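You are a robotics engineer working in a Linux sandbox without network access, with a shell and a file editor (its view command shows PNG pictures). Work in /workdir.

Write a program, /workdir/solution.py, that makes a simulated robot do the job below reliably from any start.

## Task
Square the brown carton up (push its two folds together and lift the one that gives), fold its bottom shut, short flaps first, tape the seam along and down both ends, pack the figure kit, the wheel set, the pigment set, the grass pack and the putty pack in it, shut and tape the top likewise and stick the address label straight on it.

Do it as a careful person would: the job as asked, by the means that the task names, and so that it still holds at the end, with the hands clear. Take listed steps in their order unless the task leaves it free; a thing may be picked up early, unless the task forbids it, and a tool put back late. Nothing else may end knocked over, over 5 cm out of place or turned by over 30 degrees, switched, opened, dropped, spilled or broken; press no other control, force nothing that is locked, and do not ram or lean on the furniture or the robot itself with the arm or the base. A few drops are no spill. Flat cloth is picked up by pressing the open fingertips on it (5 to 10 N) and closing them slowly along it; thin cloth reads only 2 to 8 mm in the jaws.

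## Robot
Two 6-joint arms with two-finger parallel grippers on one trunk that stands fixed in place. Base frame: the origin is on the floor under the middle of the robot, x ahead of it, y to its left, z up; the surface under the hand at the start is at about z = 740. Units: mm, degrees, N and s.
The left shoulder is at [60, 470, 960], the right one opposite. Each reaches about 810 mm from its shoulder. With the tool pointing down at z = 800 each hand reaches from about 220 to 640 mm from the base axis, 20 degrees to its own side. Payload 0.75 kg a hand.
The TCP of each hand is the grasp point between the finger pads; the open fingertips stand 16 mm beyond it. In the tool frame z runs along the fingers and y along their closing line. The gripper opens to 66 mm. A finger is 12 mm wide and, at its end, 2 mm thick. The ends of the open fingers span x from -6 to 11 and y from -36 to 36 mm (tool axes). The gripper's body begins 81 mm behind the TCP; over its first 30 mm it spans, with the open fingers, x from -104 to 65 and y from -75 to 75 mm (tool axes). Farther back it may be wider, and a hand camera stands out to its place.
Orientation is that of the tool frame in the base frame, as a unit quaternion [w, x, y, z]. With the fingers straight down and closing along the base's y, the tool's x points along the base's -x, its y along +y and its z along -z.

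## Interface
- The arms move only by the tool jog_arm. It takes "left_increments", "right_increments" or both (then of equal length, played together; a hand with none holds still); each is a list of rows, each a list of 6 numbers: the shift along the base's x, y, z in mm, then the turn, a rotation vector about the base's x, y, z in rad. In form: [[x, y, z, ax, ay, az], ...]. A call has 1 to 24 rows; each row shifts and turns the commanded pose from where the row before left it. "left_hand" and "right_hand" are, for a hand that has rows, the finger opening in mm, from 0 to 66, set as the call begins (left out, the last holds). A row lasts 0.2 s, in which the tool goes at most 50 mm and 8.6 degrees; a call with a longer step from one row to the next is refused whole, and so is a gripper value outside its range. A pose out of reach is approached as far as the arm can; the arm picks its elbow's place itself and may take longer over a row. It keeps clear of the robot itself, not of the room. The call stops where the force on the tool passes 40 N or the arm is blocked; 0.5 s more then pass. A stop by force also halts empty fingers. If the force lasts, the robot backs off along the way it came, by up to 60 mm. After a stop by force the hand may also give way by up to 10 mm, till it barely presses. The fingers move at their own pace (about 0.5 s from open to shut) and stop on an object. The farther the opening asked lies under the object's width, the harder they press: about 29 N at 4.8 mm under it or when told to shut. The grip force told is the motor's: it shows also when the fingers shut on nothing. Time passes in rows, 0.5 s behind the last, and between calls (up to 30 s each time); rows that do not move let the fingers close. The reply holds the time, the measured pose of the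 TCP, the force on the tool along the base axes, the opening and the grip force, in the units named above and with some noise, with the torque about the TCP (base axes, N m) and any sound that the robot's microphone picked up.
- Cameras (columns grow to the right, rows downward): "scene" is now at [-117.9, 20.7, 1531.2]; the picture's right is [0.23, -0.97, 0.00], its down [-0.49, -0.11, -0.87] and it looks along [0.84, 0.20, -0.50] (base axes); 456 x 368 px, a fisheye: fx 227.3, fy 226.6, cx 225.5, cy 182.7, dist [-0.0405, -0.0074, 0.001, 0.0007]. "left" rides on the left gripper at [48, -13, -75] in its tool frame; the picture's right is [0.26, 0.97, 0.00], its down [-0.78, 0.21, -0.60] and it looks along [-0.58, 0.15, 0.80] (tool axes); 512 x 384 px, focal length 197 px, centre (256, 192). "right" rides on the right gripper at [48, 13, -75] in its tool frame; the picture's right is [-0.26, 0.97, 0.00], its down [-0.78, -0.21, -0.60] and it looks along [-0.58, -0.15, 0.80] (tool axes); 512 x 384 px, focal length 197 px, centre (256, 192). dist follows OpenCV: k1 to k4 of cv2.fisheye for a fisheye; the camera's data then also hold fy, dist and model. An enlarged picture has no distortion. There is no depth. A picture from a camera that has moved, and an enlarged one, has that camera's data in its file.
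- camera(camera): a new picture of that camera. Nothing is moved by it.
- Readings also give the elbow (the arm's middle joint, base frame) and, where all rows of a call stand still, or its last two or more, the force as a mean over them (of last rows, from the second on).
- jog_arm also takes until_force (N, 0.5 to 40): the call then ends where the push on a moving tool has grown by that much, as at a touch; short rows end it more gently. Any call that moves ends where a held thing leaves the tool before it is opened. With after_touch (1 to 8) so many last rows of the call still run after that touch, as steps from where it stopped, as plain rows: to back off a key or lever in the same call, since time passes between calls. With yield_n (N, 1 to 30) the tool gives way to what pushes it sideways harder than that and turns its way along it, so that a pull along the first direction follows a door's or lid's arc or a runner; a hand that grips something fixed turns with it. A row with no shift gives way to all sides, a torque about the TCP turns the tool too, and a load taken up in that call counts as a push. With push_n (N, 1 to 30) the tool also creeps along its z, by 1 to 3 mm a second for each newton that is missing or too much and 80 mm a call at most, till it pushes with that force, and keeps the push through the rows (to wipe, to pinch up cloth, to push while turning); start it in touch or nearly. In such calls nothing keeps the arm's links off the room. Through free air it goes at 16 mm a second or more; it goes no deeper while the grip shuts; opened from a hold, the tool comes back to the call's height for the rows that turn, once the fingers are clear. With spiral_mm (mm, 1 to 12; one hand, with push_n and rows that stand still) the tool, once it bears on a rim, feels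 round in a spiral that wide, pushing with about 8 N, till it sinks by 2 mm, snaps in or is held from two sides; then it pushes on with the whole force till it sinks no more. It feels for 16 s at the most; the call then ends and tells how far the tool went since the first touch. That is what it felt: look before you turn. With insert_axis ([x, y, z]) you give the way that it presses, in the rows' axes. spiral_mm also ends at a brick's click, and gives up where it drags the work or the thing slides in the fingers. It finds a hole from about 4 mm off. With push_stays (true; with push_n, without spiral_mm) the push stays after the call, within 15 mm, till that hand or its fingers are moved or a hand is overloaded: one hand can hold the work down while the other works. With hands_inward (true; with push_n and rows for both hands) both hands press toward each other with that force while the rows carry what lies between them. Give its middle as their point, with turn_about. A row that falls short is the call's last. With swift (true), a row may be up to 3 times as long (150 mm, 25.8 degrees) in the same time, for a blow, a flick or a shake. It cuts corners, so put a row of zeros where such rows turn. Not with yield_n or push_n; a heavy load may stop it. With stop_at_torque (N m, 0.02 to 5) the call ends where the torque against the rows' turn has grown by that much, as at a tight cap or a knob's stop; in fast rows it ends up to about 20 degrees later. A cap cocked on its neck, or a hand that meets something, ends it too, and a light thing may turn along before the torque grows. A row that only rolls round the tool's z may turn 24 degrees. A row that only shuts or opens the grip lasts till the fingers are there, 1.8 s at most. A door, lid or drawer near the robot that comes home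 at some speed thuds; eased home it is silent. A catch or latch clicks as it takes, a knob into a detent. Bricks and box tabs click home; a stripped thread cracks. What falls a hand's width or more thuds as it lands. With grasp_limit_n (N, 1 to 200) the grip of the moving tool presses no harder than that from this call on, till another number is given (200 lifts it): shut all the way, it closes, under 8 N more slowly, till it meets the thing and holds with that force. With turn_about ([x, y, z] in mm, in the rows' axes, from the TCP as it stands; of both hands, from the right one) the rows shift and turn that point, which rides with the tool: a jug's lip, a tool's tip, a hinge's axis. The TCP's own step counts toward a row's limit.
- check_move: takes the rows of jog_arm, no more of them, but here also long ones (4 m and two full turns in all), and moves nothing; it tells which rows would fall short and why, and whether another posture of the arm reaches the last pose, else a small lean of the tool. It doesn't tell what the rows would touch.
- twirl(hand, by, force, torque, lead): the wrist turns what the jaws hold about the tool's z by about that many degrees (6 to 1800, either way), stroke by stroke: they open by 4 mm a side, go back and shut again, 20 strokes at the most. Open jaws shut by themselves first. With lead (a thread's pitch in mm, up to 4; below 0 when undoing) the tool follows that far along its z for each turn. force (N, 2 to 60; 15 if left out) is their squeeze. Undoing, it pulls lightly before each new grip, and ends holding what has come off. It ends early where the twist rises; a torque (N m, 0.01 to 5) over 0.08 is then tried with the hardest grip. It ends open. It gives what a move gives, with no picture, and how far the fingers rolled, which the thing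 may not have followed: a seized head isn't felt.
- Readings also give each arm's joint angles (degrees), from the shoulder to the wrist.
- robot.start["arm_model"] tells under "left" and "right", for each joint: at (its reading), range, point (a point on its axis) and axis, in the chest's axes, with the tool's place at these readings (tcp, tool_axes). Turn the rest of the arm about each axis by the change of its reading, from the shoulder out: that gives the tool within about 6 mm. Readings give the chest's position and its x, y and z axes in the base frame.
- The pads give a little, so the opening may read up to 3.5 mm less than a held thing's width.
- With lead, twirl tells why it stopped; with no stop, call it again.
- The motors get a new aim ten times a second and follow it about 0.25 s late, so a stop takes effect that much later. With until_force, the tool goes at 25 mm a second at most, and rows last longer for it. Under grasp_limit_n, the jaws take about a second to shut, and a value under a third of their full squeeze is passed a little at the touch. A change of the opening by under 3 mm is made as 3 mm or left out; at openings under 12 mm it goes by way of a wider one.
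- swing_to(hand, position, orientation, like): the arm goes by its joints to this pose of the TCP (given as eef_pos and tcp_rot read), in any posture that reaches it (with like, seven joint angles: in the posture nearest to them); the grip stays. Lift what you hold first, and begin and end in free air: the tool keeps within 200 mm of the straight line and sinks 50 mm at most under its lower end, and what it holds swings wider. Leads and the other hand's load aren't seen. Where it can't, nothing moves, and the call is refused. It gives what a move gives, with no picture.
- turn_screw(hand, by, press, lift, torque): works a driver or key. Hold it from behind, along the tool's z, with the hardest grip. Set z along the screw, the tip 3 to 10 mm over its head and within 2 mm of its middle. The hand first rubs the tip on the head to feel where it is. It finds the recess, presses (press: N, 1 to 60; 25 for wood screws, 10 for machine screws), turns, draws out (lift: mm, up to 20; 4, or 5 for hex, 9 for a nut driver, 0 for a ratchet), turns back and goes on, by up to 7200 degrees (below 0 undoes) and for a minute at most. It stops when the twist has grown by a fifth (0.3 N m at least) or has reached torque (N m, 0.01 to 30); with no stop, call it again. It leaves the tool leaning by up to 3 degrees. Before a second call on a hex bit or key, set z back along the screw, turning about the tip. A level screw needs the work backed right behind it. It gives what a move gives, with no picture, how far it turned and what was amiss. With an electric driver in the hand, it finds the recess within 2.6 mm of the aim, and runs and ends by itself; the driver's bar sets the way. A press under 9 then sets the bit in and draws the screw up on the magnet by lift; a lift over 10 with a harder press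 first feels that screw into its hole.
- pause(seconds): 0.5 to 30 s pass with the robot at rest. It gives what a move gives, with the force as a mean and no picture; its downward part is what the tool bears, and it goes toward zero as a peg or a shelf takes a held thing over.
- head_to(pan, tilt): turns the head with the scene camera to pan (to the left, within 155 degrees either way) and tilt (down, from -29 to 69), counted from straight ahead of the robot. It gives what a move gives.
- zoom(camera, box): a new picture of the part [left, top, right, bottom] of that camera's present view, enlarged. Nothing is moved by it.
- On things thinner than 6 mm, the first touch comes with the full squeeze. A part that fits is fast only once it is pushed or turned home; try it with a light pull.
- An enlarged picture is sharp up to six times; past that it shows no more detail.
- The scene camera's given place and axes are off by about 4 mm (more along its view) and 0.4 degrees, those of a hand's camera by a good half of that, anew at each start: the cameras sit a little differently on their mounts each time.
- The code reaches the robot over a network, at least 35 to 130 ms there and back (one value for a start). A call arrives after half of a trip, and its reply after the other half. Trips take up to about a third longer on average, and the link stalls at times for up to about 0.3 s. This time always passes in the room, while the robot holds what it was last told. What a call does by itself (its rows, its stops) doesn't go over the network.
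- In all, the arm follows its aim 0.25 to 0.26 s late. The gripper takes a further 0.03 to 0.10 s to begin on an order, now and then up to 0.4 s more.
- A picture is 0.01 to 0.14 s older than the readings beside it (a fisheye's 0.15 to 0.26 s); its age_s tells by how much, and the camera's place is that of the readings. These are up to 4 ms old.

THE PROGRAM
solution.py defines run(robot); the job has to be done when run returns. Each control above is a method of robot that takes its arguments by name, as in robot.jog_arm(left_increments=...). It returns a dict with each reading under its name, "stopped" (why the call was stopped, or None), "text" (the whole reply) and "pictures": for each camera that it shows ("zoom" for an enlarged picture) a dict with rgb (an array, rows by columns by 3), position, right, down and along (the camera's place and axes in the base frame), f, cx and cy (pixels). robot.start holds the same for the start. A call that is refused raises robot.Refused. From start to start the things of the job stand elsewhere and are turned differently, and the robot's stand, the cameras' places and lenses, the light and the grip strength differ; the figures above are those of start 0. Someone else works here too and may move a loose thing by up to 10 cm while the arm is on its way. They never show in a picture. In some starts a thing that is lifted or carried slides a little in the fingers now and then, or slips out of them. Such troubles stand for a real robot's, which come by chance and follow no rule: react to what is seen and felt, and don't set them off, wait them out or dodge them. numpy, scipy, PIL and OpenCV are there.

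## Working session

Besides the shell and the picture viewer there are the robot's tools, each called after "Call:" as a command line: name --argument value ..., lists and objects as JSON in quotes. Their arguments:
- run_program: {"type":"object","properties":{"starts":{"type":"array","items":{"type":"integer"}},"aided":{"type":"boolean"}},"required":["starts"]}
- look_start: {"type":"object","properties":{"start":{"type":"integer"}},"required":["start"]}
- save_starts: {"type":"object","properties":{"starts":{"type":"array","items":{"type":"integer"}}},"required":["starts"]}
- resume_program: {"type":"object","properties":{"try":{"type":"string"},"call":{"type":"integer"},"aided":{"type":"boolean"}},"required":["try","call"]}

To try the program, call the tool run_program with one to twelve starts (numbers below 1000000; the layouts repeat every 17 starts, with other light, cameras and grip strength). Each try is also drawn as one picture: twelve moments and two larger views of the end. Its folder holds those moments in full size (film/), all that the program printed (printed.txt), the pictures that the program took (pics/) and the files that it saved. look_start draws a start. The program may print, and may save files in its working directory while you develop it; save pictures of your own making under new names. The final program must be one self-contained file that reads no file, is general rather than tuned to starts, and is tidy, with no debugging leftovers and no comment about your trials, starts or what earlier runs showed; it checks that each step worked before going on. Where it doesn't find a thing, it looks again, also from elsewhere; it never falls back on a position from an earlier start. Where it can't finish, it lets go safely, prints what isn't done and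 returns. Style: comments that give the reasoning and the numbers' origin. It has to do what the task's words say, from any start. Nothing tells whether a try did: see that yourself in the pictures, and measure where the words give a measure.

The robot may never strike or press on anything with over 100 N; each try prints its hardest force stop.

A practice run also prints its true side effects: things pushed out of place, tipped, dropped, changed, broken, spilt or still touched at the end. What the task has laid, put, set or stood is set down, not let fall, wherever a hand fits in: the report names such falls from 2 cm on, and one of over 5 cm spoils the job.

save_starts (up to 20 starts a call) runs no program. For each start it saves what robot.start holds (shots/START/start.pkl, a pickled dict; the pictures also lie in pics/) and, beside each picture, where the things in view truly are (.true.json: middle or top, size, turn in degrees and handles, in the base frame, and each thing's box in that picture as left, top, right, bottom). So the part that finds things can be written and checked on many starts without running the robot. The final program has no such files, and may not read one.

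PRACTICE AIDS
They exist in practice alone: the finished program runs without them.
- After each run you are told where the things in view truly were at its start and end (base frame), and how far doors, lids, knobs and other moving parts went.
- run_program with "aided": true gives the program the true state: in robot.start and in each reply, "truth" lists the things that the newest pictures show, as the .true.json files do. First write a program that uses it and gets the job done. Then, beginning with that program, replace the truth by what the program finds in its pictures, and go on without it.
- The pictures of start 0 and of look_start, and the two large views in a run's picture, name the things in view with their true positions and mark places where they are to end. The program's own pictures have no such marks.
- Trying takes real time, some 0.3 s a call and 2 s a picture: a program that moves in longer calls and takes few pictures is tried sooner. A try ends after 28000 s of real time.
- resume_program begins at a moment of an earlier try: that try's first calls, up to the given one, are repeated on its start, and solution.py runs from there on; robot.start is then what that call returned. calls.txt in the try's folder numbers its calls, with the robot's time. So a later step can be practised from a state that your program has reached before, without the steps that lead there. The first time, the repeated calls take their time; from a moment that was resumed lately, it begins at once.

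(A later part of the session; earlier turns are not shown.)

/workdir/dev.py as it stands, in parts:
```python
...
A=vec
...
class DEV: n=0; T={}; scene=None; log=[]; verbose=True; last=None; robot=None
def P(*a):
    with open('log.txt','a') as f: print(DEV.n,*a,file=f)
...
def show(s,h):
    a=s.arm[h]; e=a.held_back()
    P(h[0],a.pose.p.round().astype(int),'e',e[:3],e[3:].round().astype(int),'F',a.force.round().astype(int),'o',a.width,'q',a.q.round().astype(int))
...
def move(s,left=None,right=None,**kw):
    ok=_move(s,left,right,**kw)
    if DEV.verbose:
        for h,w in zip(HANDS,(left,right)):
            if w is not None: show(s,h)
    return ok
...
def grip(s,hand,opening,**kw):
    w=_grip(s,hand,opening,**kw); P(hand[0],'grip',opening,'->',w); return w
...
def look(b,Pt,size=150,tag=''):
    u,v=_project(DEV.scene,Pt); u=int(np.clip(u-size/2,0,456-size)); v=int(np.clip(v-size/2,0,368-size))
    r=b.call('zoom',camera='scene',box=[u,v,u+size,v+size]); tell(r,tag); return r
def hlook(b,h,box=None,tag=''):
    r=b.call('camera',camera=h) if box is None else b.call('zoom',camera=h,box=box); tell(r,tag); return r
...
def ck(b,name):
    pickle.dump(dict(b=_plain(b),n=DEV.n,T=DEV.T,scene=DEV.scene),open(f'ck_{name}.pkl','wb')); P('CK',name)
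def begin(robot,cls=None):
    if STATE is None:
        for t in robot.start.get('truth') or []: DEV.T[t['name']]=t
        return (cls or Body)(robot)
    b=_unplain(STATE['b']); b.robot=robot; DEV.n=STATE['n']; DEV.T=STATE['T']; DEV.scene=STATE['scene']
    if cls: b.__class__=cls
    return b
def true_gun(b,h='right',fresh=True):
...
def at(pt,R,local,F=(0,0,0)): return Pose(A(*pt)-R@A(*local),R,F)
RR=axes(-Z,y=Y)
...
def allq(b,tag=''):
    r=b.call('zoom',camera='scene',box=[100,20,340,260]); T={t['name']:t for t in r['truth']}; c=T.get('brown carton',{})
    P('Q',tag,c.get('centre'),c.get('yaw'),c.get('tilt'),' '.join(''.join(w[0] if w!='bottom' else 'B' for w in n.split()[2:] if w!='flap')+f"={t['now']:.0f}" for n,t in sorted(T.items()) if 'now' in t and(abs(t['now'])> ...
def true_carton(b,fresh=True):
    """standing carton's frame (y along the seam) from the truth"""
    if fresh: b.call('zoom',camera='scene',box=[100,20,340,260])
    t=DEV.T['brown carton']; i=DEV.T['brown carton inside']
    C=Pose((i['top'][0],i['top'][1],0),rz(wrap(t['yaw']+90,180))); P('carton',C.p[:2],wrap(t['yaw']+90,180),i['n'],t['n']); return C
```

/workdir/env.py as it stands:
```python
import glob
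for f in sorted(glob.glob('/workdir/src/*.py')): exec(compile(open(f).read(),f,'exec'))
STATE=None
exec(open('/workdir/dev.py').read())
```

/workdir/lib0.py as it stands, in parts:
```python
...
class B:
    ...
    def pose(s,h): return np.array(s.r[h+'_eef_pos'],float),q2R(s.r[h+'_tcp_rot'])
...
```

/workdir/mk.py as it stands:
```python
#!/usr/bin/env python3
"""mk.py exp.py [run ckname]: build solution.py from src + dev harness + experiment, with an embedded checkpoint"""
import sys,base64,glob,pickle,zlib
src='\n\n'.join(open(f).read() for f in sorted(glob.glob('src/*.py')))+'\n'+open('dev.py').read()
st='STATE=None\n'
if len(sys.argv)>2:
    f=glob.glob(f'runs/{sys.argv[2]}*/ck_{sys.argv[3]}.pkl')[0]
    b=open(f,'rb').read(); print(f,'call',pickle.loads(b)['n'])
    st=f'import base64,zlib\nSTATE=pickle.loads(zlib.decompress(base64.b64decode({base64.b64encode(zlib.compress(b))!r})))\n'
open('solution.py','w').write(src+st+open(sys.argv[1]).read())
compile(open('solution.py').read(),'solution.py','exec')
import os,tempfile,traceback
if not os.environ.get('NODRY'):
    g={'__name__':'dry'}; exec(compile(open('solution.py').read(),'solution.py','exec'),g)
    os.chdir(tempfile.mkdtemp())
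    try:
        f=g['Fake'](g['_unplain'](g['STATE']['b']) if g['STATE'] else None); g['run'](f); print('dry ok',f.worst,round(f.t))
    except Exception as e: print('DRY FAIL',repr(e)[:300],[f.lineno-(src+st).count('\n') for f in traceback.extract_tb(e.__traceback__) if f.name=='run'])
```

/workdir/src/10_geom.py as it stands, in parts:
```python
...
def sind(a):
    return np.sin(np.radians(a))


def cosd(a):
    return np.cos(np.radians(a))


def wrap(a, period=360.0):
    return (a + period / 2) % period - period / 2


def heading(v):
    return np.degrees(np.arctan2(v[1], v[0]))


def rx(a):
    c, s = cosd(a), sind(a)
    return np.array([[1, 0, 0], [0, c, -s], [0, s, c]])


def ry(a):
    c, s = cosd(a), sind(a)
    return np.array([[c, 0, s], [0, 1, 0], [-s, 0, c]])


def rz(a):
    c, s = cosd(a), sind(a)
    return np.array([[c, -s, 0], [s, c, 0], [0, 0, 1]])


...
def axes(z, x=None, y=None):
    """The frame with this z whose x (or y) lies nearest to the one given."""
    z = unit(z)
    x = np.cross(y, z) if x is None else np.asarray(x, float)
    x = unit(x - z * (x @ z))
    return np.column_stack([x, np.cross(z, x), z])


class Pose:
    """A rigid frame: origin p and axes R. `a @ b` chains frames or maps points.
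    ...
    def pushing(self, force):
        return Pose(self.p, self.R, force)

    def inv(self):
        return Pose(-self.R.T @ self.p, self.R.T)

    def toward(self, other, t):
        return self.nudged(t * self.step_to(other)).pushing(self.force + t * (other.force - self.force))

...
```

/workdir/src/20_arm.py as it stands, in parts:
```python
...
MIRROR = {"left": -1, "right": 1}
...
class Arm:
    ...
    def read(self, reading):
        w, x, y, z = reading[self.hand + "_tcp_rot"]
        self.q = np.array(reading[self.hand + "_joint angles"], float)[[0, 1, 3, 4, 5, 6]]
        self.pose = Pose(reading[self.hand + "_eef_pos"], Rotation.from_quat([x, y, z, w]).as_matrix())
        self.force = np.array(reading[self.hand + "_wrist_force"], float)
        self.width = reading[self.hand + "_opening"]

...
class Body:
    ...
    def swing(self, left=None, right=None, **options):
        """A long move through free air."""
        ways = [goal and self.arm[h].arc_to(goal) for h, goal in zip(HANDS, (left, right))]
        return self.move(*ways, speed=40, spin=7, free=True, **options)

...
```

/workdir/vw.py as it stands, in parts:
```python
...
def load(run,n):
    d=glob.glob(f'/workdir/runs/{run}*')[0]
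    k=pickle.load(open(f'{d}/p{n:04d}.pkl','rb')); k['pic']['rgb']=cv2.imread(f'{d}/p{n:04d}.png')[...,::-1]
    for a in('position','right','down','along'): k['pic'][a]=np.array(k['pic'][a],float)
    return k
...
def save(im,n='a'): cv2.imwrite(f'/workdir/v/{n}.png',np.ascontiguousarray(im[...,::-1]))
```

View /workdir/v/a.png

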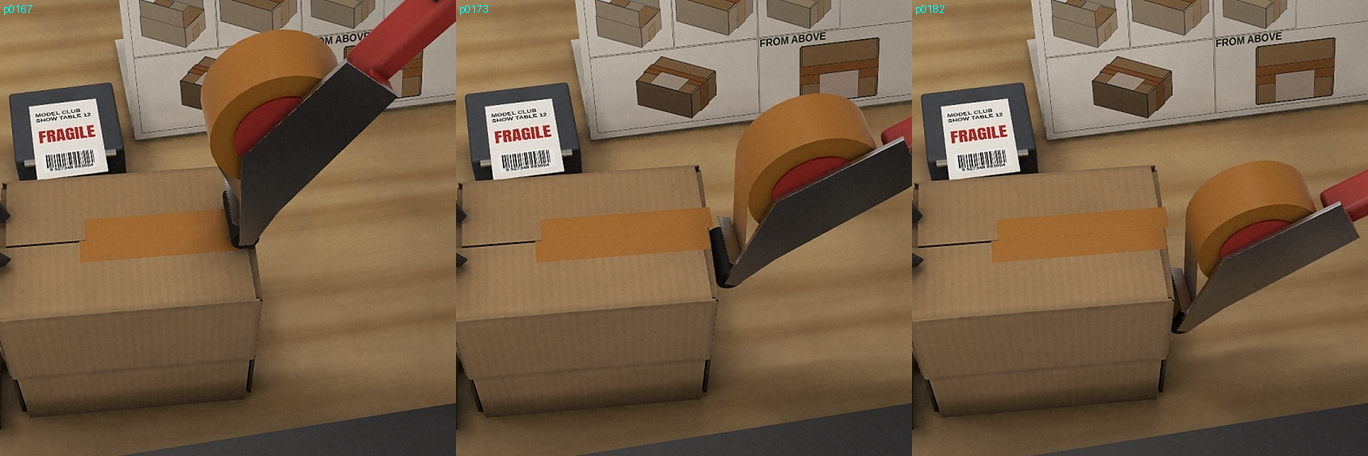

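```bash
cd /workdir; grep ' gun ' runs/056_start0/log.txt | cut -c1-200; cat > e1.py <<'E'
def run(robot):
    b=begin(robot); L,R=b.arm['left'],b.arm['right']; DEV.verbose=False
    C=Pose((349,-46,0),rz(-4)); TP=A(2.5,0,16)
    rel=R.pose.inv()@true_gun(b)
    def gun(y,z,lean,F=(0,0,0),side=0):
        Rg=rx(lean)@ry(side)@axes(X,x=-Z)
        return (C@Pose(A(0,y,z)-Rg@A(142,-52,0),Rg)@rel.inv()).pushing(C.R@A(*F))
    def st(size=0):
        G=true_gun(b); P('      in carton',C.inv()@(G@A(142,-52,0))); show(b,'right')
        if size: look(b,C@A(0,-90,900),size)
    b.move(right=[gun(-135,892,60)],speed=6,spin=3,free=True); st()
    for F in (0,3,6,9):
        b.move(right=[gun(-124,892,60,(0,F,0))],speed=3); st()
    look(b,C@A(0,-90,900),90)
    for z in (875,858,840,825):
        b.move(right=[gun(-124,z,60,(0,8,0))],speed=3); st(); 
    look(b,C@A(0,-90,900),90); allq(b); ck(b,'a')
E
python3 mk.py e1.py 056 b
```

```text
153 gun 153 roller [358.6 117.4 855.5] x [  5.  56. -82.] in hand: roller [-96.1 -31.7 239.1] handle [-3.3  4.  22.9] swing -23 lean -0
161 gun 161 roller [347.9 -29.1 932.6] x [  3.  61. -79.] in hand: roller [-96.5 -35.5 239.1] handle [-5.3  2.  22.6] swing -23 lean -1
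163 gun 163 roller [352.1 -23.9 918.7] x [  5.  62. -78.] in hand: roller [-96.2 -35.  238.7] handle [-4.8  1.4 22.1] swing -23 lean -0
166 gun 166 roller [ 340.9 -151.9  918.7] x [  4.  62. -78.] in hand: roller [-95.2 -35.5 237.9] handle [-5.1  0.2 20.6] swing -23 lean -0
170 gun 170 roller [ 324.6 -196.1  878.5] x [  2.  85. -52.] in hand: roller [-85.8 -54.3 238.5] handle [-1.3 -7.5 21. ] swing -21 lean -3
172 gun 172 roller [ 325.4 -174.   879.4] x [  3.  86. -51.] in hand: roller [-87.9 -53.  238.4] handle [-0.7 -6.7 22. ] swing -22 lean -3
175 gun 175 roller [ 322.1 -173.9  863.4] x [  2.  86. -51.] in hand: roller [-86.5 -54.3 239. ] handle [-0.6 -7.6 22.1] swing -22 lean -3
177 gun 177 roller [ 322.1 -173.9  846.4] x [  2.  86. -51.] in hand: roller [-85.  -55.1 239.2] handle [-0.1 -8.  22. ] swing -21 lean -3
179 gun 179 roller [ 321.1 -176.5  827.1] x [  2.  85. -53.] in hand: roller [-84.8 -58.3 238. ] handle [ 0.6 -7.7 21.8] swing -22 lean -4
181 gun 181 roller [ 318.6 -176.1  811.5] x [  1.  85. -52.] in hand: roller [-82.4 -58.  238.5] handle [ 0.6 -7.9 21.2] swing -21 lean -4
runs/056_start0/ck_b.pkl call 170
dry ok {'right': {'slack': 18, 'pitch': 97, 'jump': 3}} 11
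```

Call:
resume_program --try "056_start0" --call 170 --aided true

```text
start 0: the program ran to its end; ended at 333 s after 22 calls; force stops 0; side effects: show carton front bottom is still touched; tape gun is still touched; picture: runs/057_start0/film.png
truly, at the start (base frame, mm): brown carton middle [365.0, -65.0, 742.0], turned -90.0 degrees; figure kit middle [318.0, 117.0, 753.0], turned 177.0 degrees; brown carton inside top [325.0, -65.0, 818.0], turned -90.0 degrees; wheel set middle [320.0, 228.0, 755.0], turned 90.0 degrees; pigment set middle [486.0, 243.0, 757.0], turned -48.0 degrees; grass pack middle [476.0, 85.0, 752.0], turned -24.0 degrees; putty pack middle [620.0, 138.0, 754.0], turned 61.0 degrees; address label middle [580.0, -10.0, 815.0], turned -90.0 degrees; brown carton back bottom flap middle [281.0, -215.0, 751.0], turned to 0.0 degrees (shut 90.0, open 0.0); brown carton back wall middle [365.0, -215.0, 751.0], turned to 178.0 degrees (shut 90.0, open 0.0); brown carton front bottom flap middle [281.0, -65.0, 742.0], turned to 0.0 degrees (shut 90.0, open 0.0); brown carton left bottom flap middle [285.0, -30.0, 748.0], turned to 0.0 degrees (shut 90.0, open 0.0); brown carton left wall middle [365.0, -30.0, 748.0], turned to 2.0 degrees (shut 90.0, open 0.0); brown carton back top flap middle [449.0, -215.0, 751.0], turned to 0.0 degrees (shut 90.0, open 0.0); brown carton front top flap middle [449.0, -65.0, 742.0], turned to 0.0 degrees (shut 90.0, open 0.0); brown carton left top flap middle [445.0, -30.0, 748.0], turned to 0.0 degrees (shut 90.0, open 0.0)
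truly, at the end (base frame, mm): brown carton middle [272.0, -40.0, 861.0], turned -94.0 degrees; figure kit middle [315.0, 118.0, 753.0], turned 176.0 degrees; brown carton inside top [349.0, -46.0, 901.0], turned -94.0 degrees; wheel set middle [320.0, 228.0, 755.0], turned 90.0 degrees; pigment set middle [486.0, 243.0, 757.0], turned -48.0 degrees; grass pack middle [476.0, 85.0, 752.0], turned -24.0 degrees; putty pack middle [620.0, 138.0, 754.0], turned 61.0 degrees; address label middle [580.0, -10.0, 815.0], turned -90.0 degrees; brown carton left bottom flap middle [353.0, 25.0, 903.0], turned to 90.0 degrees (shut 90.0, open 0.0); brown carton left wall middle [357.0, 63.0, 861.0], turned to 87.9 degrees (shut 90.0, open 0.0); brown carton front bottom flap middle [310.0, -43.0, 907.0], turned to 90.3 degrees (shut 90.0, open 0.0); brown carton back bottom flap middle [387.0, -54.0, 907.0], turned to 89.9 degrees (shut 90.0, open 0.0); red tape gun middle [322.0, -261.0, 934.0], turned 88.0 degrees; brown carton left top flap middle [357.0, 63.0, 782.0], turned to -0.0 degrees (shut 90.0, open 0.0); brown carton right bottom flap middle [344.0, -122.0, 903.0], turned to 90.0 degrees (shut 90.0, open 0.0); brown carton front top flap middle [273.0, -40.0, 778.0], turned to 0.9 degrees (shut 90.0, open 0.0)
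truly, parts that move: brown carton back bottom flap turns from 90 (shut) to 0 (open) degrees: 0 at the start, 0 to 90 on the way, 89.9 at the end; brown carton back wall turns from 90 (shut) to 0 (open) degrees: 178 at the start, 92 to 178 on the way, 92.1 at the end; brown carton front bottom flap turns from 90 (shut) to 0 (open) degrees: 0 at the start, 0 to 90.3 on the way, 90.3 at the end; brown carton left bottom flap turns from 90 (shut) to 0 (open) degrees: 0 at the start, 0 to 90 on the way, 90 at the end; brown carton left wall turns from 90 (shut) to 0 (open) degrees: 2 at the start, 2 to 88 on the way, 87.9 at the end; brown carton back top flap turns from 90 (shut) to 0 (open) degrees: 0 at the start, 0 to 0 on the way, 0 at the end; brown carton front top flap turns from 90 (shut) to 0 (open) degrees: 0 at the start, 0 to 1.4 on the way, 0.9 at the end; brown carton left top flap turns from 90 (shut) to 0 (open) degrees: 0 at the start, 0 to 0 on the way, -0 at the end
```

```bash
cd /workdir; ./S 3 456 | cut -c1-190
```

```text
/workdir/runs/057_start0/
171 gun 171 roller [ 324.6 -196.1  878.5] x [  2.  85. -52.] in hand: roller [-85.8 -54.3 238.5] handle [-1.3 -7.5 21. ] swing -21 lean -3
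173 gun 173 roller [ 337.2 -180.5  890.7] x [  6.  86. -50.] in hand: roller [-86.6 -54.4 238. ] handle [-0.9 -6.8 21.2] swing -22 lean -3
173       in carton [  -2.3 -135.   890.7]
173 r [ 331 -382 1054] e [-0.9  0.2 -1.5] [0 0 0] F [10 -4 -5] o 21.7 q [-14   2 112  52 107 -26]
175 gun 175 roller [ 340.3 -174.1  888.5] x [  7.  86. -51.] in hand: roller [-86.4 -57.3 237.9] handle [-0.9 -7.5 21.6] swing -22 lean -4
175       in carton [   0.3 -128.4  888.5]
175 r [ 332 -373 1055] e [-0.7 -2.3 -0.5] [0 0 0] F [12 -5 -4] o 22.0 q [-12   1 112  53 106 -25]
177 gun 177 roller [ 336.8 -175.   882.4] x [  6.  84. -54.] in hand: roller [-86.  -64.5 236.8] handle [-1.5 -7.4 21.9] swing -21 lean -6
177       in carton [  -3.2 -129.5  882.4]
177 r [ 331 -369 1055] e [-2.1  1.4 -0.4] [0 0 0] F [ 6 -4 -6] o 22.3 q [-12   1 112  53 106 -25]
179 gun 179 roller [ 333.6 -174.6  880.1] x [  5.  83. -55.] in hand: roller [-83.9 -68.8 236.3] handle [-0.8 -7.9 21.8] swing -21 lean -7
179       in carton [  -6.4 -129.4  880.1]
179 r [ 330 -366 1056] e [-2.4  4.3  0.1] [0 0 1] F [ 8 -5 -5] o 22.3 q [-11   1 112  53 106 -25]
181 gun 181 roller [ 326.5 -175.7  875.2] x [  2.  81. -58.] in hand: roller [-79.1 -77.3 236. ] handle [-1.8 -7.5 22.1] swing -20 lean -9
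181       in carton [ -13.4 -130.9  875.2]
181 r [ 330 -363 1056] e [-3.1  7.8  0.9] [0 0 1] F [ 8 -6 -5] o 22.9 q [-11   1 112  54 106 -25]
182 T  C[272, -40, 862] yaw-94 tilt90 In[349, -46, 901] bB=90 bw=92 fB=90 ft=1 gun[326, -261, 1000] 88 88 lB=90 lt=-0 lw=88 rB=90
184 gun 184 roller [ 325.7 -175.7  859.2] x [  2.  81. -58.] in hand: roller [-78.9 -77.5 235.7] handle [-1.3 -7.7 21.9] swing -20 lean -9
184       in carton [ -14.2 -131.   859.2]
184 r [ 329 -363 1040] e [-3.7  8.1  1.9] [0 0 1] F [ 1 -2  0] o 22.9 q [-11   2 114  53 104 -27]
186 gun 186 roller [ 325.8 -174.5  843. ] x [  2.  82. -57.] in hand: roller [-78.9 -76.7 236.9] handle [-0.9 -8.9 22.5] swing -20 lean -8
186       in carton [ -14.1 -129.8  843. ]
186 r [ 330 -363 1024] e [-3.1  7.9  2.4] [0 0 1] F [ 1 -2  1] o 22.9 q [-11   4 116  52 102 -30]
188 gun 188 roller [ 325.1 -175.1  824.5] x [  2.  82. -58.] in hand: roller [-77.9 -77.6 236.4] handle [ 0.  -8.5 22.5] swing -20 lean -9
188       in carton [ -14.8 -130.5  824.5]
188 r [ 330 -363 1006] e [-3.2  8.2  2.3] [0 0 1] F [ 2 -2  0] o 22.9 q [-10   6 117  52 100 -33]
189    >> heard: snap
190 gun 190 roller [ 321.8 -175.1  809.5] x [  1.  82. -58.] in hand: roller [-75.  -77.7 237.3] handle [ 0.3 -8.5 22.5] swing -19 lean -9
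190       in carton [ -18.1 -130.7  809.5]
190 r [ 329 -362  991] e [-4.   8.3  2.3] [0 0 1] F [ 1 -2  0] o 22.9 q [-10   7 119  52  98 -36]
191 T  C[272, -40, 861] yaw-94 tilt90 In[349, -46, 901] bB=90 bw=92 fB=90 ft=1 gun[322, -261, 934] 88 88 lB=90 lt=-0 lw=88 rB=90
192 Q  [272.0, -40.0, 861.0] -94.0 90 bB=90 fB=90 lB=90 lw=88 rB=90
192 CK a
```

View /workdir/v/a.png

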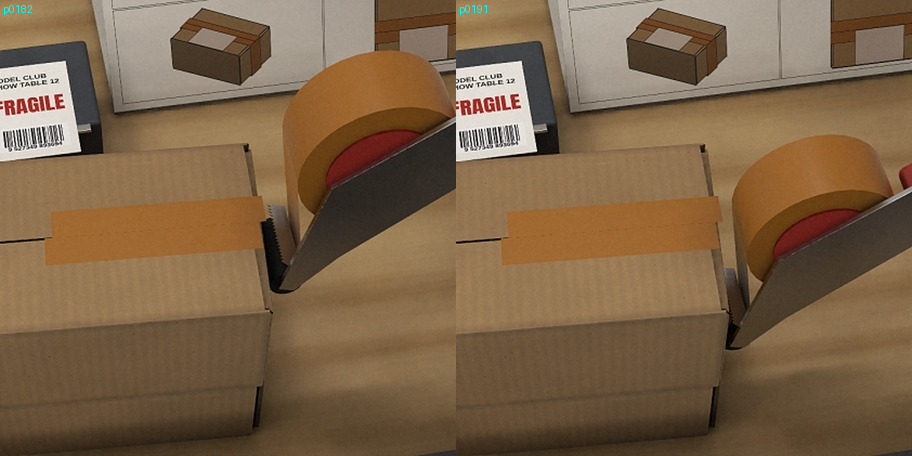

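```bash
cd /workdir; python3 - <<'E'
exec(open('vw.py').read())
ims=[]
for r,n,box in(('057',181,(130,100,290,230)),('057',188,(130,100,290,230)),('056',166,(160,100,320,230))):
    k=load(r,n); im=k['pic']['rgb']
    ims.append(cv2.resize(im,(684,513),interpolation=cv2.INTER_CUBIC))
k=load('027_start0',7); ims.append(cv2.resize(k['pic']['rgb'][140:320,120:360],(684,513),interpolation=cv2.INTER_CUBIC))
save(np.vstack([np.hstack(ims[:2]),np.hstack(ims[2:])]))
E
```

```text
(no output)
```

View /workdir/v/a.png

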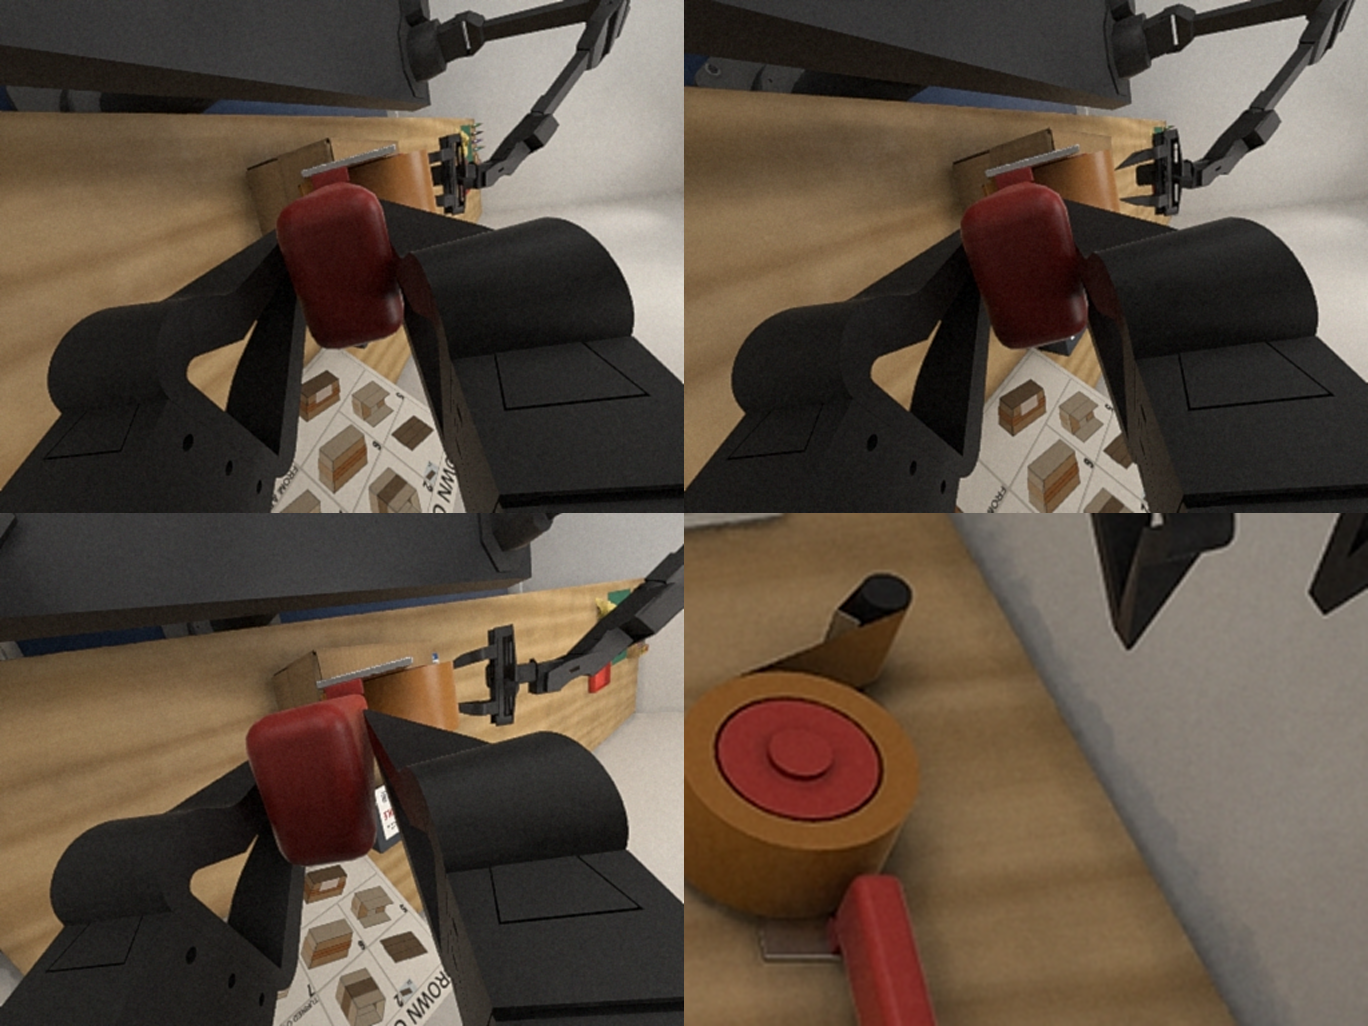

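```bash
cd /workdir; cat > e1.py <<'E'
def run(robot):
    b=begin(robot); L,R=b.arm['left'],b.arm['right']; DEV.verbose=False
    C=Pose((349,-46,0),rz(-4)); TP=A(2.5,0,16)
    rel=R.pose.inv()@true_gun(b)
    piv=A(-93.4,-17.5,0); rel=rel@Pose(piv)@Pose(R=rz(-6))@Pose(-piv); P(rel@A(142,-52,0))
    def gun(y,z,lean,F=(0,0,0),side=0,x=5):
        Rg=rx(lean)@ry(side)@axes(X,x=-Z)
        return (C@Pose(A(x,y,z)-Rg@A(142,-52,0),Rg)@rel.inv()).pushing(C.R@A(*F))
    def st(size=0):
        G=true_gun(b); P('      in carton',C.inv()@(G@A(142,-52,0))); show(b,'right')
        if size: look(b,C@A(0,-90,900),size)
    b.move(right=[gun(-145,875,62)],speed=6,spin=3,free=True); st()
    for F in (3,7,11,15):
        b.move(right=[gun(-126,875,63,(0,F,0))],speed=3); st()
    look(b,C@A(0,-110,890),45)
    for z in (895,855):
        b.move(right=[gun(-126,z,63,(0,13,0))],speed=3); st(); 
    look(b,C@A(0,-110,890),45); allq(b); ck(b,'a')
E
python3 mk.py e1.py 056 b
```

```text
runs/056_start0/ck_b.pkl call 170
dry ok {'right': {'slack': 17, 'pitch': 99, 'jump': 3}} 11
```

Call:
resume_program --try "056_start0" --call 170 --aided true

```text
start 0: the program ran to its end; ended at 333 s after 18 calls; force stops 0; side effects: show carton back bottom is still touched; show carton front bottom is still touched; tape gun is still touched; picture: runs/058_start0/film.png
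truly, at the start (base frame, mm): brown carton middle [365.0, -65.0, 742.0], turned -90.0 degrees; figure kit middle [318.0, 117.0, 753.0], turned 177.0 degrees; brown carton inside top [325.0, -65.0, 818.0], turned -90.0 degrees; wheel set middle [320.0, 228.0, 755.0], turned 90.0 degrees; pigment set middle [486.0, 243.0, 757.0], turned -48.0 degrees; grass pack middle [476.0, 85.0, 752.0], turned -24.0 degrees; putty pack middle [620.0, 138.0, 754.0], turned 61.0 degrees; address label middle [580.0, -10.0, 815.0], turned -90.0 degrees; brown carton back bottom flap middle [281.0, -215.0, 751.0], turned to 0.0 degrees (shut 90.0, open 0.0); brown carton back wall middle [365.0, -215.0, 751.0], turned to 178.0 degrees (shut 90.0, open 0.0); brown carton front bottom flap middle [281.0, -65.0, 742.0], turned to 0.0 degrees (shut 90.0, open 0.0); brown carton left bottom flap middle [285.0, -30.0, 748.0], turned to 0.0 degrees (shut 90.0, open 0.0); brown carton left wall middle [365.0, -30.0, 748.0], turned to 2.0 degrees (shut 90.0, open 0.0); brown carton back top flap middle [449.0, -215.0, 751.0], turned to 0.0 degrees (shut 90.0, open 0.0); brown carton front top flap middle [449.0, -65.0, 742.0], turned to 0.0 degrees (shut 90.0, open 0.0); brown carton left top flap middle [445.0, -30.0, 748.0], turned to 0.0 degrees (shut 90.0, open 0.0)
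truly, at the end (base frame, mm): brown carton middle [277.0, -37.0, 864.0], turned -94.0 degrees; figure kit middle [315.0, 118.0, 753.0], turned 176.0 degrees; brown carton inside top [353.0, -41.0, 904.0], turned -94.0 degrees; wheel set middle [320.0, 228.0, 755.0], turned 90.0 degrees; pigment set middle [486.0, 243.0, 757.0], turned -48.0 degrees; grass pack middle [476.0, 85.0, 752.0], turned -24.0 degrees; putty pack middle [620.0, 138.0, 754.0], turned 61.0 degrees; address label middle [580.0, -10.0, 815.0], turned -90.0 degrees; brown carton left bottom flap middle [357.0, 30.0, 904.0], turned to 90.0 degrees (shut 90.0, open 0.0); brown carton left wall middle [361.0, 67.0, 861.0], turned to 87.9 degrees (shut 90.0, open 0.0); brown carton front bottom flap middle [315.0, -38.0, 910.0], turned to 90.3 degrees (shut 90.0, open 0.0); brown carton back bottom flap middle [392.0, -49.0, 910.0], turned to 89.9 degrees (shut 90.0, open 0.0); red tape gun middle [326.0, -270.0, 959.0], turned 89.0 degrees; brown carton left top flap middle [361.0, 64.0, 781.0], turned to -0.0 degrees (shut 90.0, open 0.0); brown carton back wall middle [429.0, -53.0, 864.0], turned to 92.1 degrees (shut 90.0, open 0.0); brown carton right bottom flap middle [349.0, -117.0, 908.0], turned to 90.0 degrees (shut 90.0, open 0.0)
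truly, parts that move: brown carton back bottom flap turns from 90 (shut) to 0 (open) degrees: 0 at the start, 0 to 89.9 on the way, 89.9 at the end; brown carton back wall turns from 90 (shut) to 0 (open) degrees: 178 at the start, 92.1 to 178 on the way, 92.1 at the end; brown carton front bottom flap turns from 90 (shut) to 0 (open) degrees: 0 at the start, 0 to 90.3 on the way, 90.3 at the end; brown carton left bottom flap turns from 90 (shut) to 0 (open) degrees: 0 at the start, 0 to 90 on the way, 90 at the end; brown carton left wall turns from 90 (shut) to 0 (open) degrees: 2 at the start, 2 to 87.9 on the way, 87.9 at the end; brown carton back top flap turns from 90 (shut) to 0 (open) degrees: 0 at the start, 0 to 0 on the way, 0 at the end; brown carton front top flap turns from 90 (shut) to 0 (open) degrees: 0 at the start, -1.9 to 0.9 on the way, -1.9 at the end; brown carton left top flap turns from 90 (shut) to 0 (open) degrees: 0 at the start, 0 to 0 on the way, -0 at the end
```

```bash
cd /workdir; ./S 3 456 | cut -c1-170
```

```text
/workdir/runs/058_start0/
171 gun 171 roller [ 324.6 -196.1  878.5] x [  2.  85. -52.] in hand: roller [-85.8 -54.3 238.5] handle [-1.3 -7.5 21. ] swing -21 lean -3
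171 [-83.5 -78.4 232.7]
173 gun 173 roller [ 340.  -178.3  895.4] x [  6.  92. -38.] in hand: roller [-83.7 -55.1 239.1] handle [ 0.6 -8.3 21.6] swing -21 lean -3
173       in carton [   0.3 -132.6  895.4]
173 r [ 334 -400 1030] e [-1.4 -0.4  0.7] [0 0 0] F [ 0  1 -1] o 21.7 q [-18   7 114  54 109 -37]
174    >> heard: rip
175 gun 175 roller [ 333.7 -174.3  871. ] x [  3.  89. -46.] in hand: roller [-75.2 -78.2 237.3] handle [-0.  -9.3 22.4] swing -19 lean -9
175       in carton [  -6.3 -129.1  871. ]
175 r [ 336 -385 1024] e [-0.8 -2.5 -1.5] [-1  1  0] F [ 1 -7  0] o 22.9 q [-16   8 116  55 107 -37]
176    >> heard: rip
177 gun 177 roller [ 334.8 -172.3  870. ] x [  4.  89. -46.] in hand: roller [-77.  -77.3 237.3] handle [ 0.8 -9.2 23. ] swing -20 lean -8
177       in carton [  -5.3 -127.   870. ]
177 r [ 336 -384 1023] e [-0.7 -0.8 -2.5] [-1  1  0] F [ 2 -9  0] o 22.9 q [-16   8 116  55 106 -36]
179 gun 179 roller [ 330.7 -172.7  867.7] x [  2.  88. -47.] in hand: roller [-76.2 -79.1 236.1] handle [ 1.  -9.2 22.2] swing -20 lean -9
179       in carton [  -9.4 -127.7  867.7]
179 r [ 335 -382 1023] e [-1.6  1.4 -2.6] [-1  2  0] F [ -2 -10  -2] o 22.9 q [-15   8 116  55 106 -36]
181 gun 181 roller [ 330.3 -171.9  865.7] x [  2.  88. -48.] in hand: roller [-78.4 -80.5 235.2] handle [ 0.  -8.9 22.3] swing -20 lean -9
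181       in carton [  -9.8 -126.9  865.7]
181 r [ 334 -380 1023] e [-2.3  3.3 -2.8] [-1  2  0] F [ -1 -12  -2] o 23.2 q [-15   8 116  55 106 -35]
182 T  C[276, -37, 864] yaw-94 tilt90 In[352, -42, 904] bB=90 bw=92 fB=90 ft=-1 gun[330, -272, 979] 88 90 lB=90 lt=-0 lw=88 rB=90 rw=88
183    >> heard: rip
184 gun 184 roller [ 326.8 -169.9  884.7] x [  1.  88. -48.] in hand: roller [-79.7 -79.1 235.1] handle [-0.2 -8.9 22.1] swing -20 lean -9
184       in carton [ -13.5 -125.1  884.7]
184 r [ 334 -377 1042] e [-3.2  5.6 -3.7] [-2  2  1] F [  0  -8 -12] o 23.2 q [-14   6 114  56 108 -32]
186 gun 186 roller [ 322.7 -171.   844.7] x [ -0.  87. -49.] in hand: roller [-76.3 -82.3 235.8] handle [ 0.5 -9.4 22.7] swing -20 lean -9
186       in carton [ -17.5 -126.5  844.7]
186 r [ 334 -377 1004] e [-3.3  5.7 -1.4] [-1  3  1] F [  1 -10   1] o 23.2 q [-14  10 117  54 105 -37]
187 T  C[277, -37, 864] yaw-94 tilt90 In[353, -41, 904] bB=90 bw=92 fB=90 ft=-2 gun[326, -270, 959] 89 91 lB=90 lt=-0 lw=88 rB=90 rw=88
188 Q  [277.0, -37.0, 864.0] -94.0 90 bB=90 fB=90 lB=90 lw=88 rB=90
188 CK a
```

View /workdir/v/a.png

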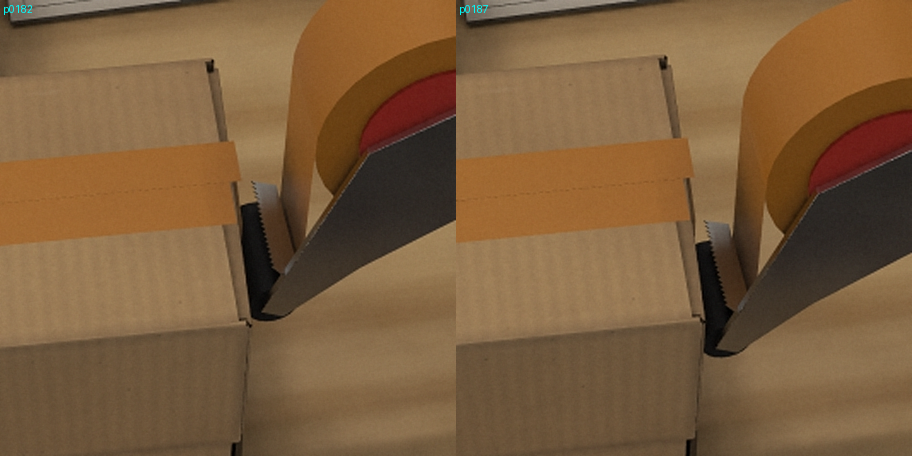

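```bash
cd /workdir
cat > e1.py <<'E'
def put_back(b,G):
    R=b.arm['right']; p=G@A(-95,-17,0); Rt=axes(-Z,y=G.R[:,1])
    b.move(right=Pose(p+A(140,0,300),Rt),speed=20,spin=4,free=True); rel=R.pose.inv()@true_gun(b)
    foot=A(150,-52,-27); f=rel@foot; r=np.hypot(f[0],f[2]); a0=np.degrees(np.arctan2(f[2],-f[0])); P('foot',f,r,a0)
    F0=G@foot
    def way(a,dz=0): return Pose(F0+dz*Z-Rt@A(-r*cosd(a),f[1],r*sind(a)),Rt)
    b.move(right=way(a0,15),speed=15,free=True)
    b.move(right=[way(a0,2)]+[way(a,-1) for a in np.arange(a0-4,10,-8)],speed=10)
    b.move(right=[way(9,-1)],speed=5); true_gun(b)
    b.grip('right',50); b.move(right=R.goal+A(0,0,100))
def run(robot):
    b=begin(robot); L,R=b.arm['left'],b.arm['right']; DEV.verbose=False
    C=Pose((351,-43,0),rz(-4)); TP=A(2.5,0,16)
    rel=R.pose.inv()@true_gun(b)
    def gun(y,z,lean,F=(0,0,0),side=0,x=-10):
        Rg=rx(lean)@ry(side)@axes(X,x=-Z)
        return (C@Pose(A(x,y,z)-Rg@A(142,-52,0),Rg)@rel.inv()).pushing(C.R@A(*F))
    def st(size=0):
        G=true_gun(b); P('      in carton',C.inv()@(G@A(142,-52,0))); show(b,'right')
    for lean in (61,55,49,43):
        b.move(right=[gun(-129,838,lean,(0,6,0))],speed=5,spin=2); st()
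    b.move(right=[gun(-160,850,43),gun(-190,900,35)],speed=10)
    b.move(left=L.goal.pushing(0*Z)+A(0,20,60),speed=10)
    put_back(b,Pose((394,-433,769),rz(-10)))
    b.swing(right=at(C@A(0,-230,880),rx(45)@rz(90)@RR,TP),grip={'right':66}); hlook(b,'right'); allq(b); look(b,A(350,-200,800),200); ck(b,'a')
E
python3 mk.py e1.py 058 a
```

```text
runs/058_start0/ck_a.pkl call 188
dry ok {'right': {'slack': 15, 'pitch': 26, 'jump': 8}, 'left': {'slack': 53, 'pitch': 44, 'jump': 2}} 32
```

Call:
resume_program --try "058_start0" --call 188 --aided true

```text
start 0: the program ran to its end; ended at 369 s after 24 calls; force stops 0; side effects: none; picture: runs/059_start0/film.png
truly, at the start (base frame, mm): brown carton middle [365.0, -65.0, 742.0], turned -90.0 degrees; figure kit middle [318.0, 117.0, 753.0], turned 177.0 degrees; brown carton inside top [325.0, -65.0, 818.0], turned -90.0 degrees; wheel set middle [320.0, 228.0, 755.0], turned 90.0 degrees; pigment set middle [486.0, 243.0, 757.0], turned -48.0 degrees; grass pack middle [476.0, 85.0, 752.0], turned -24.0 degrees; putty pack middle [620.0, 138.0, 754.0], turned 61.0 degrees; address label middle [580.0, -10.0, 815.0], turned -90.0 degrees; brown carton back bottom flap middle [281.0, -215.0, 751.0], turned to 0.0 degrees (shut 90.0, open 0.0); brown carton back wall middle [365.0, -215.0, 751.0], turned to 178.0 degrees (shut 90.0, open 0.0); brown carton front bottom flap middle [281.0, -65.0, 742.0], turned to 0.0 degrees (shut 90.0, open 0.0); brown carton left bottom flap middle [285.0, -30.0, 748.0], turned to 0.0 degrees (shut 90.0, open 0.0); brown carton left wall middle [365.0, -30.0, 748.0], turned to 2.0 degrees (shut 90.0, open 0.0); brown carton back top flap middle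 [449.0, -215.0, 751.0], turned to 0.0 degrees (shut 90.0, open 0.0); brown carton front top flap middle [449.0, -65.0, 742.0], turned to 0.0 degrees (shut 90.0, open 0.0); brown carton left top flap middle [445.0, -30.0, 748.0], turned to 0.0 degrees (shut 90.0, open 0.0)
truly, at the end (base frame, mm): brown carton middle [274.0, -40.0, 861.0], turned -94.0 degrees; figure kit middle [315.0, 118.0, 753.0], turned 176.0 degrees; brown carton inside top [351.0, -46.0, 901.0], turned -94.0 degrees; wheel set middle [320.0, 228.0, 755.0], turned 90.0 degrees; pigment set middle [486.0, 243.0, 757.0], turned -48.0 degrees; grass pack middle [476.0, 85.0, 752.0], turned -24.0 degrees; putty pack middle [620.0, 138.0, 754.0], turned 61.0 degrees; address label middle [580.0, -10.0, 815.0], turned -90.0 degrees; brown carton left bottom flap middle [355.0, 25.0, 903.0], turned to 90.0 degrees (shut 90.0, open 0.0); brown carton right wall middle [343.0, -160.0, 861.0], turned to 87.9 degrees (shut 90.0, open 0.0); brown carton left wall middle [359.0, 63.0, 861.0], turned to 87.9 degrees (shut 90.0, open 0.0); brown carton front bottom flap middle [312.0, -43.0, 907.0], turned to 90.3 degrees (shut 90.0, open 0.0); brown carton right bottom flap middle [347.0, -122.0, 903.0], turned to 90.0 degrees (shut 90.0, open 0.0); brown carton back bottom flap middle [389.0, -54.0, 907.0], turned to 89.9 degrees (shut 90.0, open 0.0); brown carton right top flap middle [343.0, -160.0, 782.0], turned to 0.0 degrees (shut 90.0, open 0.0); brown carton back wall middle [427.0, -56.0, 861.0], turned to 92.1 degrees (shut 90.0, open 0.0)
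truly, parts that move: brown carton back bottom flap turns from 90 (shut) to 0 (open) degrees: 0 at the start, 0 to 89.9 on the way, 89.9 at the end; brown carton back wall turns from 90 (shut) to 0 (open) degrees: 178 at the start, 92.1 to 178 on the way, 92.1 at the end; brown carton front bottom flap turns from 90 (shut) to 0 (open) degrees: 0 at the start, 0 to 90.3 on the way, 90.3 at the end; brown carton left bottom flap turns from 90 (shut) to 0 (open) degrees: 0 at the start, 0 to 90 on the way, 90 at the end; brown carton left wall turns from 90 (shut) to 0 (open) degrees: 2 at the start, 2 to 87.9 on the way, 87.9 at the end; brown carton back top flap turns from 90 (shut) to 0 (open) degrees: 0 at the start, 0 to 0 on the way, 0 at the end; brown carton front top flap turns from 90 (shut) to 0 (open) degrees: 0 at the start, -1.9 to 0.9 on the way, -0.3 at the end; brown carton left top flap turns from 90 (shut) to 0 (open) degrees: 0 at the start, 0 to 0 on the way, -0 at the end
```

```bash
cd /workdir; ./S 2 600 | cut -c1-170
```

```text
/workdir/runs/059_start0/
189 gun 189 roller [ 322.7 -171.   844.7] x [ -0.  87. -49.] in hand: roller [-76.3 -82.3 235.8] handle [ 0.5 -9.4 22.7] swing -20 lean -9
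191 gun 191 roller [ 321.6 -170.2  834.7] x [  3.  87. -49.] in hand: roller [-75.5 -80.7 235.7] handle [ 0.8 -9.4 21.9] swing -20 lean -9
191       in carton [ -20.5 -128.9  834.7]
191 r [ 324 -374  997] e [-2.   3.  -1.6] [-1  2  1] F [10 -8 -7] o 23.2 q [-14   8 121  54 102 -39]
193 gun 193 roller [ 326.9 -170.4  836. ] x [  4.  82. -57.] in hand: roller [-77.5 -79.  235.6] handle [-0.1 -9.  21.8] swing -20 lean -9
193       in carton [ -15.1 -128.8  836. ]
193 r [ 326 -358 1016] e [-1.3  0.8 -2.8] [-1  2  0] F [  0  -6 -10] o 23.2 q [-11   3 119  54 100 -30]
195 gun 195 roller [ 331.3 -170.7  835.8] x [  5.  75. -65.] in hand: roller [-80.9 -76.5 235.3] handle [-1.8 -8.1 21.6] swing -20 lean -8
195       in carton [ -10.8 -128.8  835.8]
195 r [ 327 -340 1034] e [-1.3 -0.3 -3.7] [-1  2 -1] F [  1  -6 -10] o 23.2 q [ -6  -1 116  52  97 -21]
197 gun 197 roller [ 338.4 -170.2  837.2] x [  7.  69. -73.] in hand: roller [-85.7 -74.  234.8] handle [-2.5 -7.1 22.1] swing -21 lean -8
197       in carton [  -3.7 -127.7  837.2]
197 r [ 330 -320 1051] e [-0.4 -2.  -3.4] [-1  2 -1] F [ 0 -7 -9] o 23.2 q [  0  -3 112  50  95 -11]
200    >> heard: snap
201 gun 201 roller [ 487.  -476.5  822.9] x [ 22.  -4. -97.] in hand: roller [-56.5 -40.  246. ] handle [-3.7  0.6 17.6] swing -13 lean -1
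201 foot [-32.  -40.2 259.9] 261.8570063225806 82.98900010577138
206 gun 206 roller [ 516.5 -497.5  769. ] x [ 99. -16.  -3.] in hand: roller [-240.3  -24.4   16.7] handle [-4.1  2.5  7. ] swing -88 lean 2
207 r grip 50 -> 49.6
210 T  C[274, -40, 861] yaw-94 tilt90 In[351, -46, 901] bB=90 bw=92 fB=90 gun[383, -425, 769] -8 0 lB=90 lt=-0 lw=88 rB=90 rt=0 rw=88
211 Q  [274.0, -40.0, 861.0] -94.0 90 bB=90 fB=90 lB=90 lw=88 rB=90
212 T  C[274, -40, 861] yaw-94 tilt90 In[351, -46, 901] bB=90 bw=92 fB=90 lB=90 lw=88 rB=90 rt=0 rw=88
212 CK a
```

View /workdir/v/a.png

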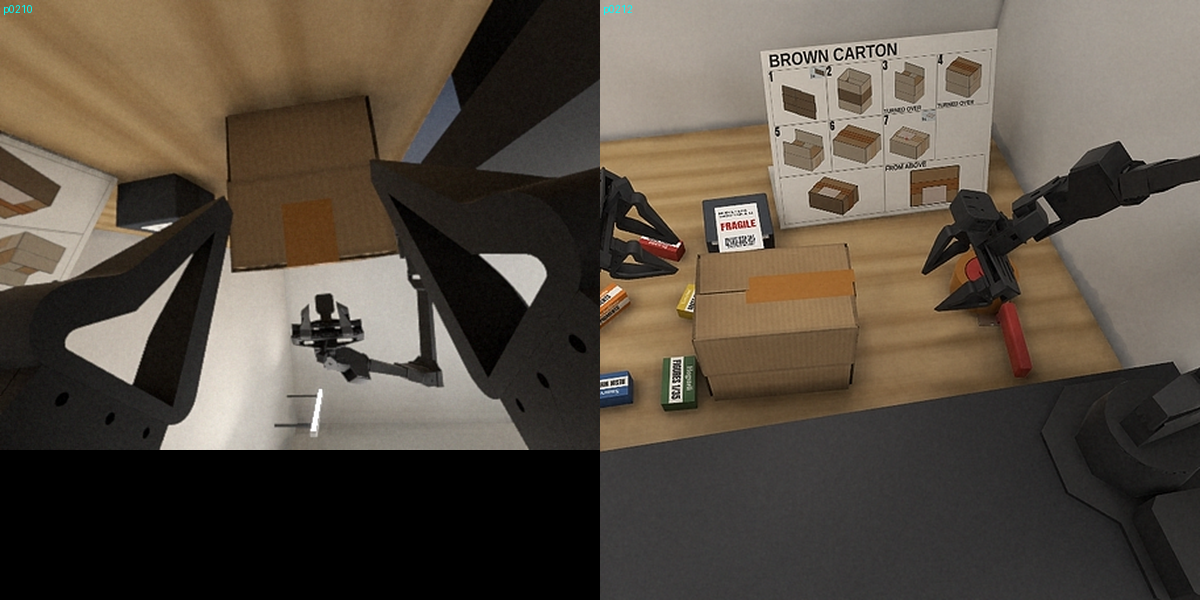

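```bash
cd /workdir
cat > e1.py <<'E'
TP=A(2.5,0,16)
def clamp(C,half,gap=0,F=0,up=45,roll=0):
    """both tools' poses; C's origin lies between the tips, its y is the clamp's axis"""
    o={}
    for h,m in MIRROR.items():
        Rt=ry(roll)@rx(m*(90-up*cosd(roll)))@rz(-90*m)@RR
        o[h]=(C@at((0,-m*(half+gap+5*abs(sind(up*cosd(roll)))),0),Rt,TP)).pushing(m*F*C.R[:,1])
    return o
def both(l): return dict(left=[o['left'] for o in l],right=[o['right'] for o in l])
def tc(b,guess):
    if type(b.robot).__name__=='Fake': return guess
    C=true_carton(b); a=heading(guess.R[:,0]); return Pose((*C.p[:2],guess.p[2]),rz(a+wrap(heading(C.R[:,0])-a,90)))
def slide(b,C,D,half):
    b.swing(**clamp(C+60*Z,half,30),grip={'left':66,'right':66}); b.move(**clamp(C,half,20),free=True)
    b.move(**both([clamp(C,half,0),clamp(C,half,0,5)]),speed=6); show(b,'left'); show(b,'right')
    b.move(**both([clamp(C.toward(D,t),half,0,5) for t in np.linspace(0,1,13)[1:]]),speed=15,spin=4); show(b,'left'); show(b,'right')
    b.move(**both([clamp(D,half,0),clamp(D,half,20),clamp(D+60*Z,half,30)]),speed=15)
def run(robot):
    b=begin(robot); L,R=b.arm['left'],b.arm['right']; DEV.verbose=False
    b.swing(right=Pose((340,-300,1000),RR))
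    C=Pose((351,-46,870),rz(-4)); S=A(335,-70,870)
    slide(b,C,Pose(S,rz(-47)),113.5); C=tc(b,Pose(S,rz(43))); look(b,S,160)
    slide(b,C,Pose(S,rz(-45)),78.5); C=tc(b,Pose(S,rz(45))); look(b,S,160)
    slide(b,C,Pose((335,-40,870),rz(0)),113.5); C=tc(b,Pose((335,-40,835))); allq(b); ck(b,'a')
    b.move(**clamp(C,113.5,20,up=38),free=True)
    b.move(**both([clamp(C,113.5,0,up=38),clamp(C,113.5,0,7,up=38)]),speed=6)
    D=Pose((335,-40,890))
    b.move(**clamp(D,113.5,0,7,up=38),speed=10); allq(b); show(b,'left'); show(b,'right')
    for r0,r1 in((0,90),(90,180)):
        b.move(**both([clamp(D,113.5,0,7,up=38,roll=SG*r) for r in np.linspace(r0,r1,10)[1:]]),speed=15,spin=6); allq(b); show(b,'left'); show(b,'right'); look(b,D.p,200)
    E=Pose((335,-40,811))
    b.move(**clamp(E,113.5,0,7,up=38,roll=SG*180),speed=8); allq(b); show(b,'left'); show(b,'right')
    b.move(**both([clamp(E,113.5,0,0,up=38,roll=SG*180),clamp(E,113.5,25,0,up=38,roll=SG*180),clamp(E+120*Z,113.5,50,0,up=38,roll=SG*180)]),speed=12); allq(b); look(b,D.p,200); ck(b,'b')
SG=1
E
python3 mk.py e1.py 059 a; sed -i 's/^SG=1/SG=-1/' e1.py;  python3 mk.py e1.py 059 a
```

```text
runs/059_start0/ck_a.pkl call 212
DRY FAIL Trouble("the left hand can't reach [449.  36. 916.] None") [22]
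runs/059_start0/ck_a.pkl call 212
DRY FAIL Trouble("the left hand can't reach [449.  36. 916.] None") [22]
```

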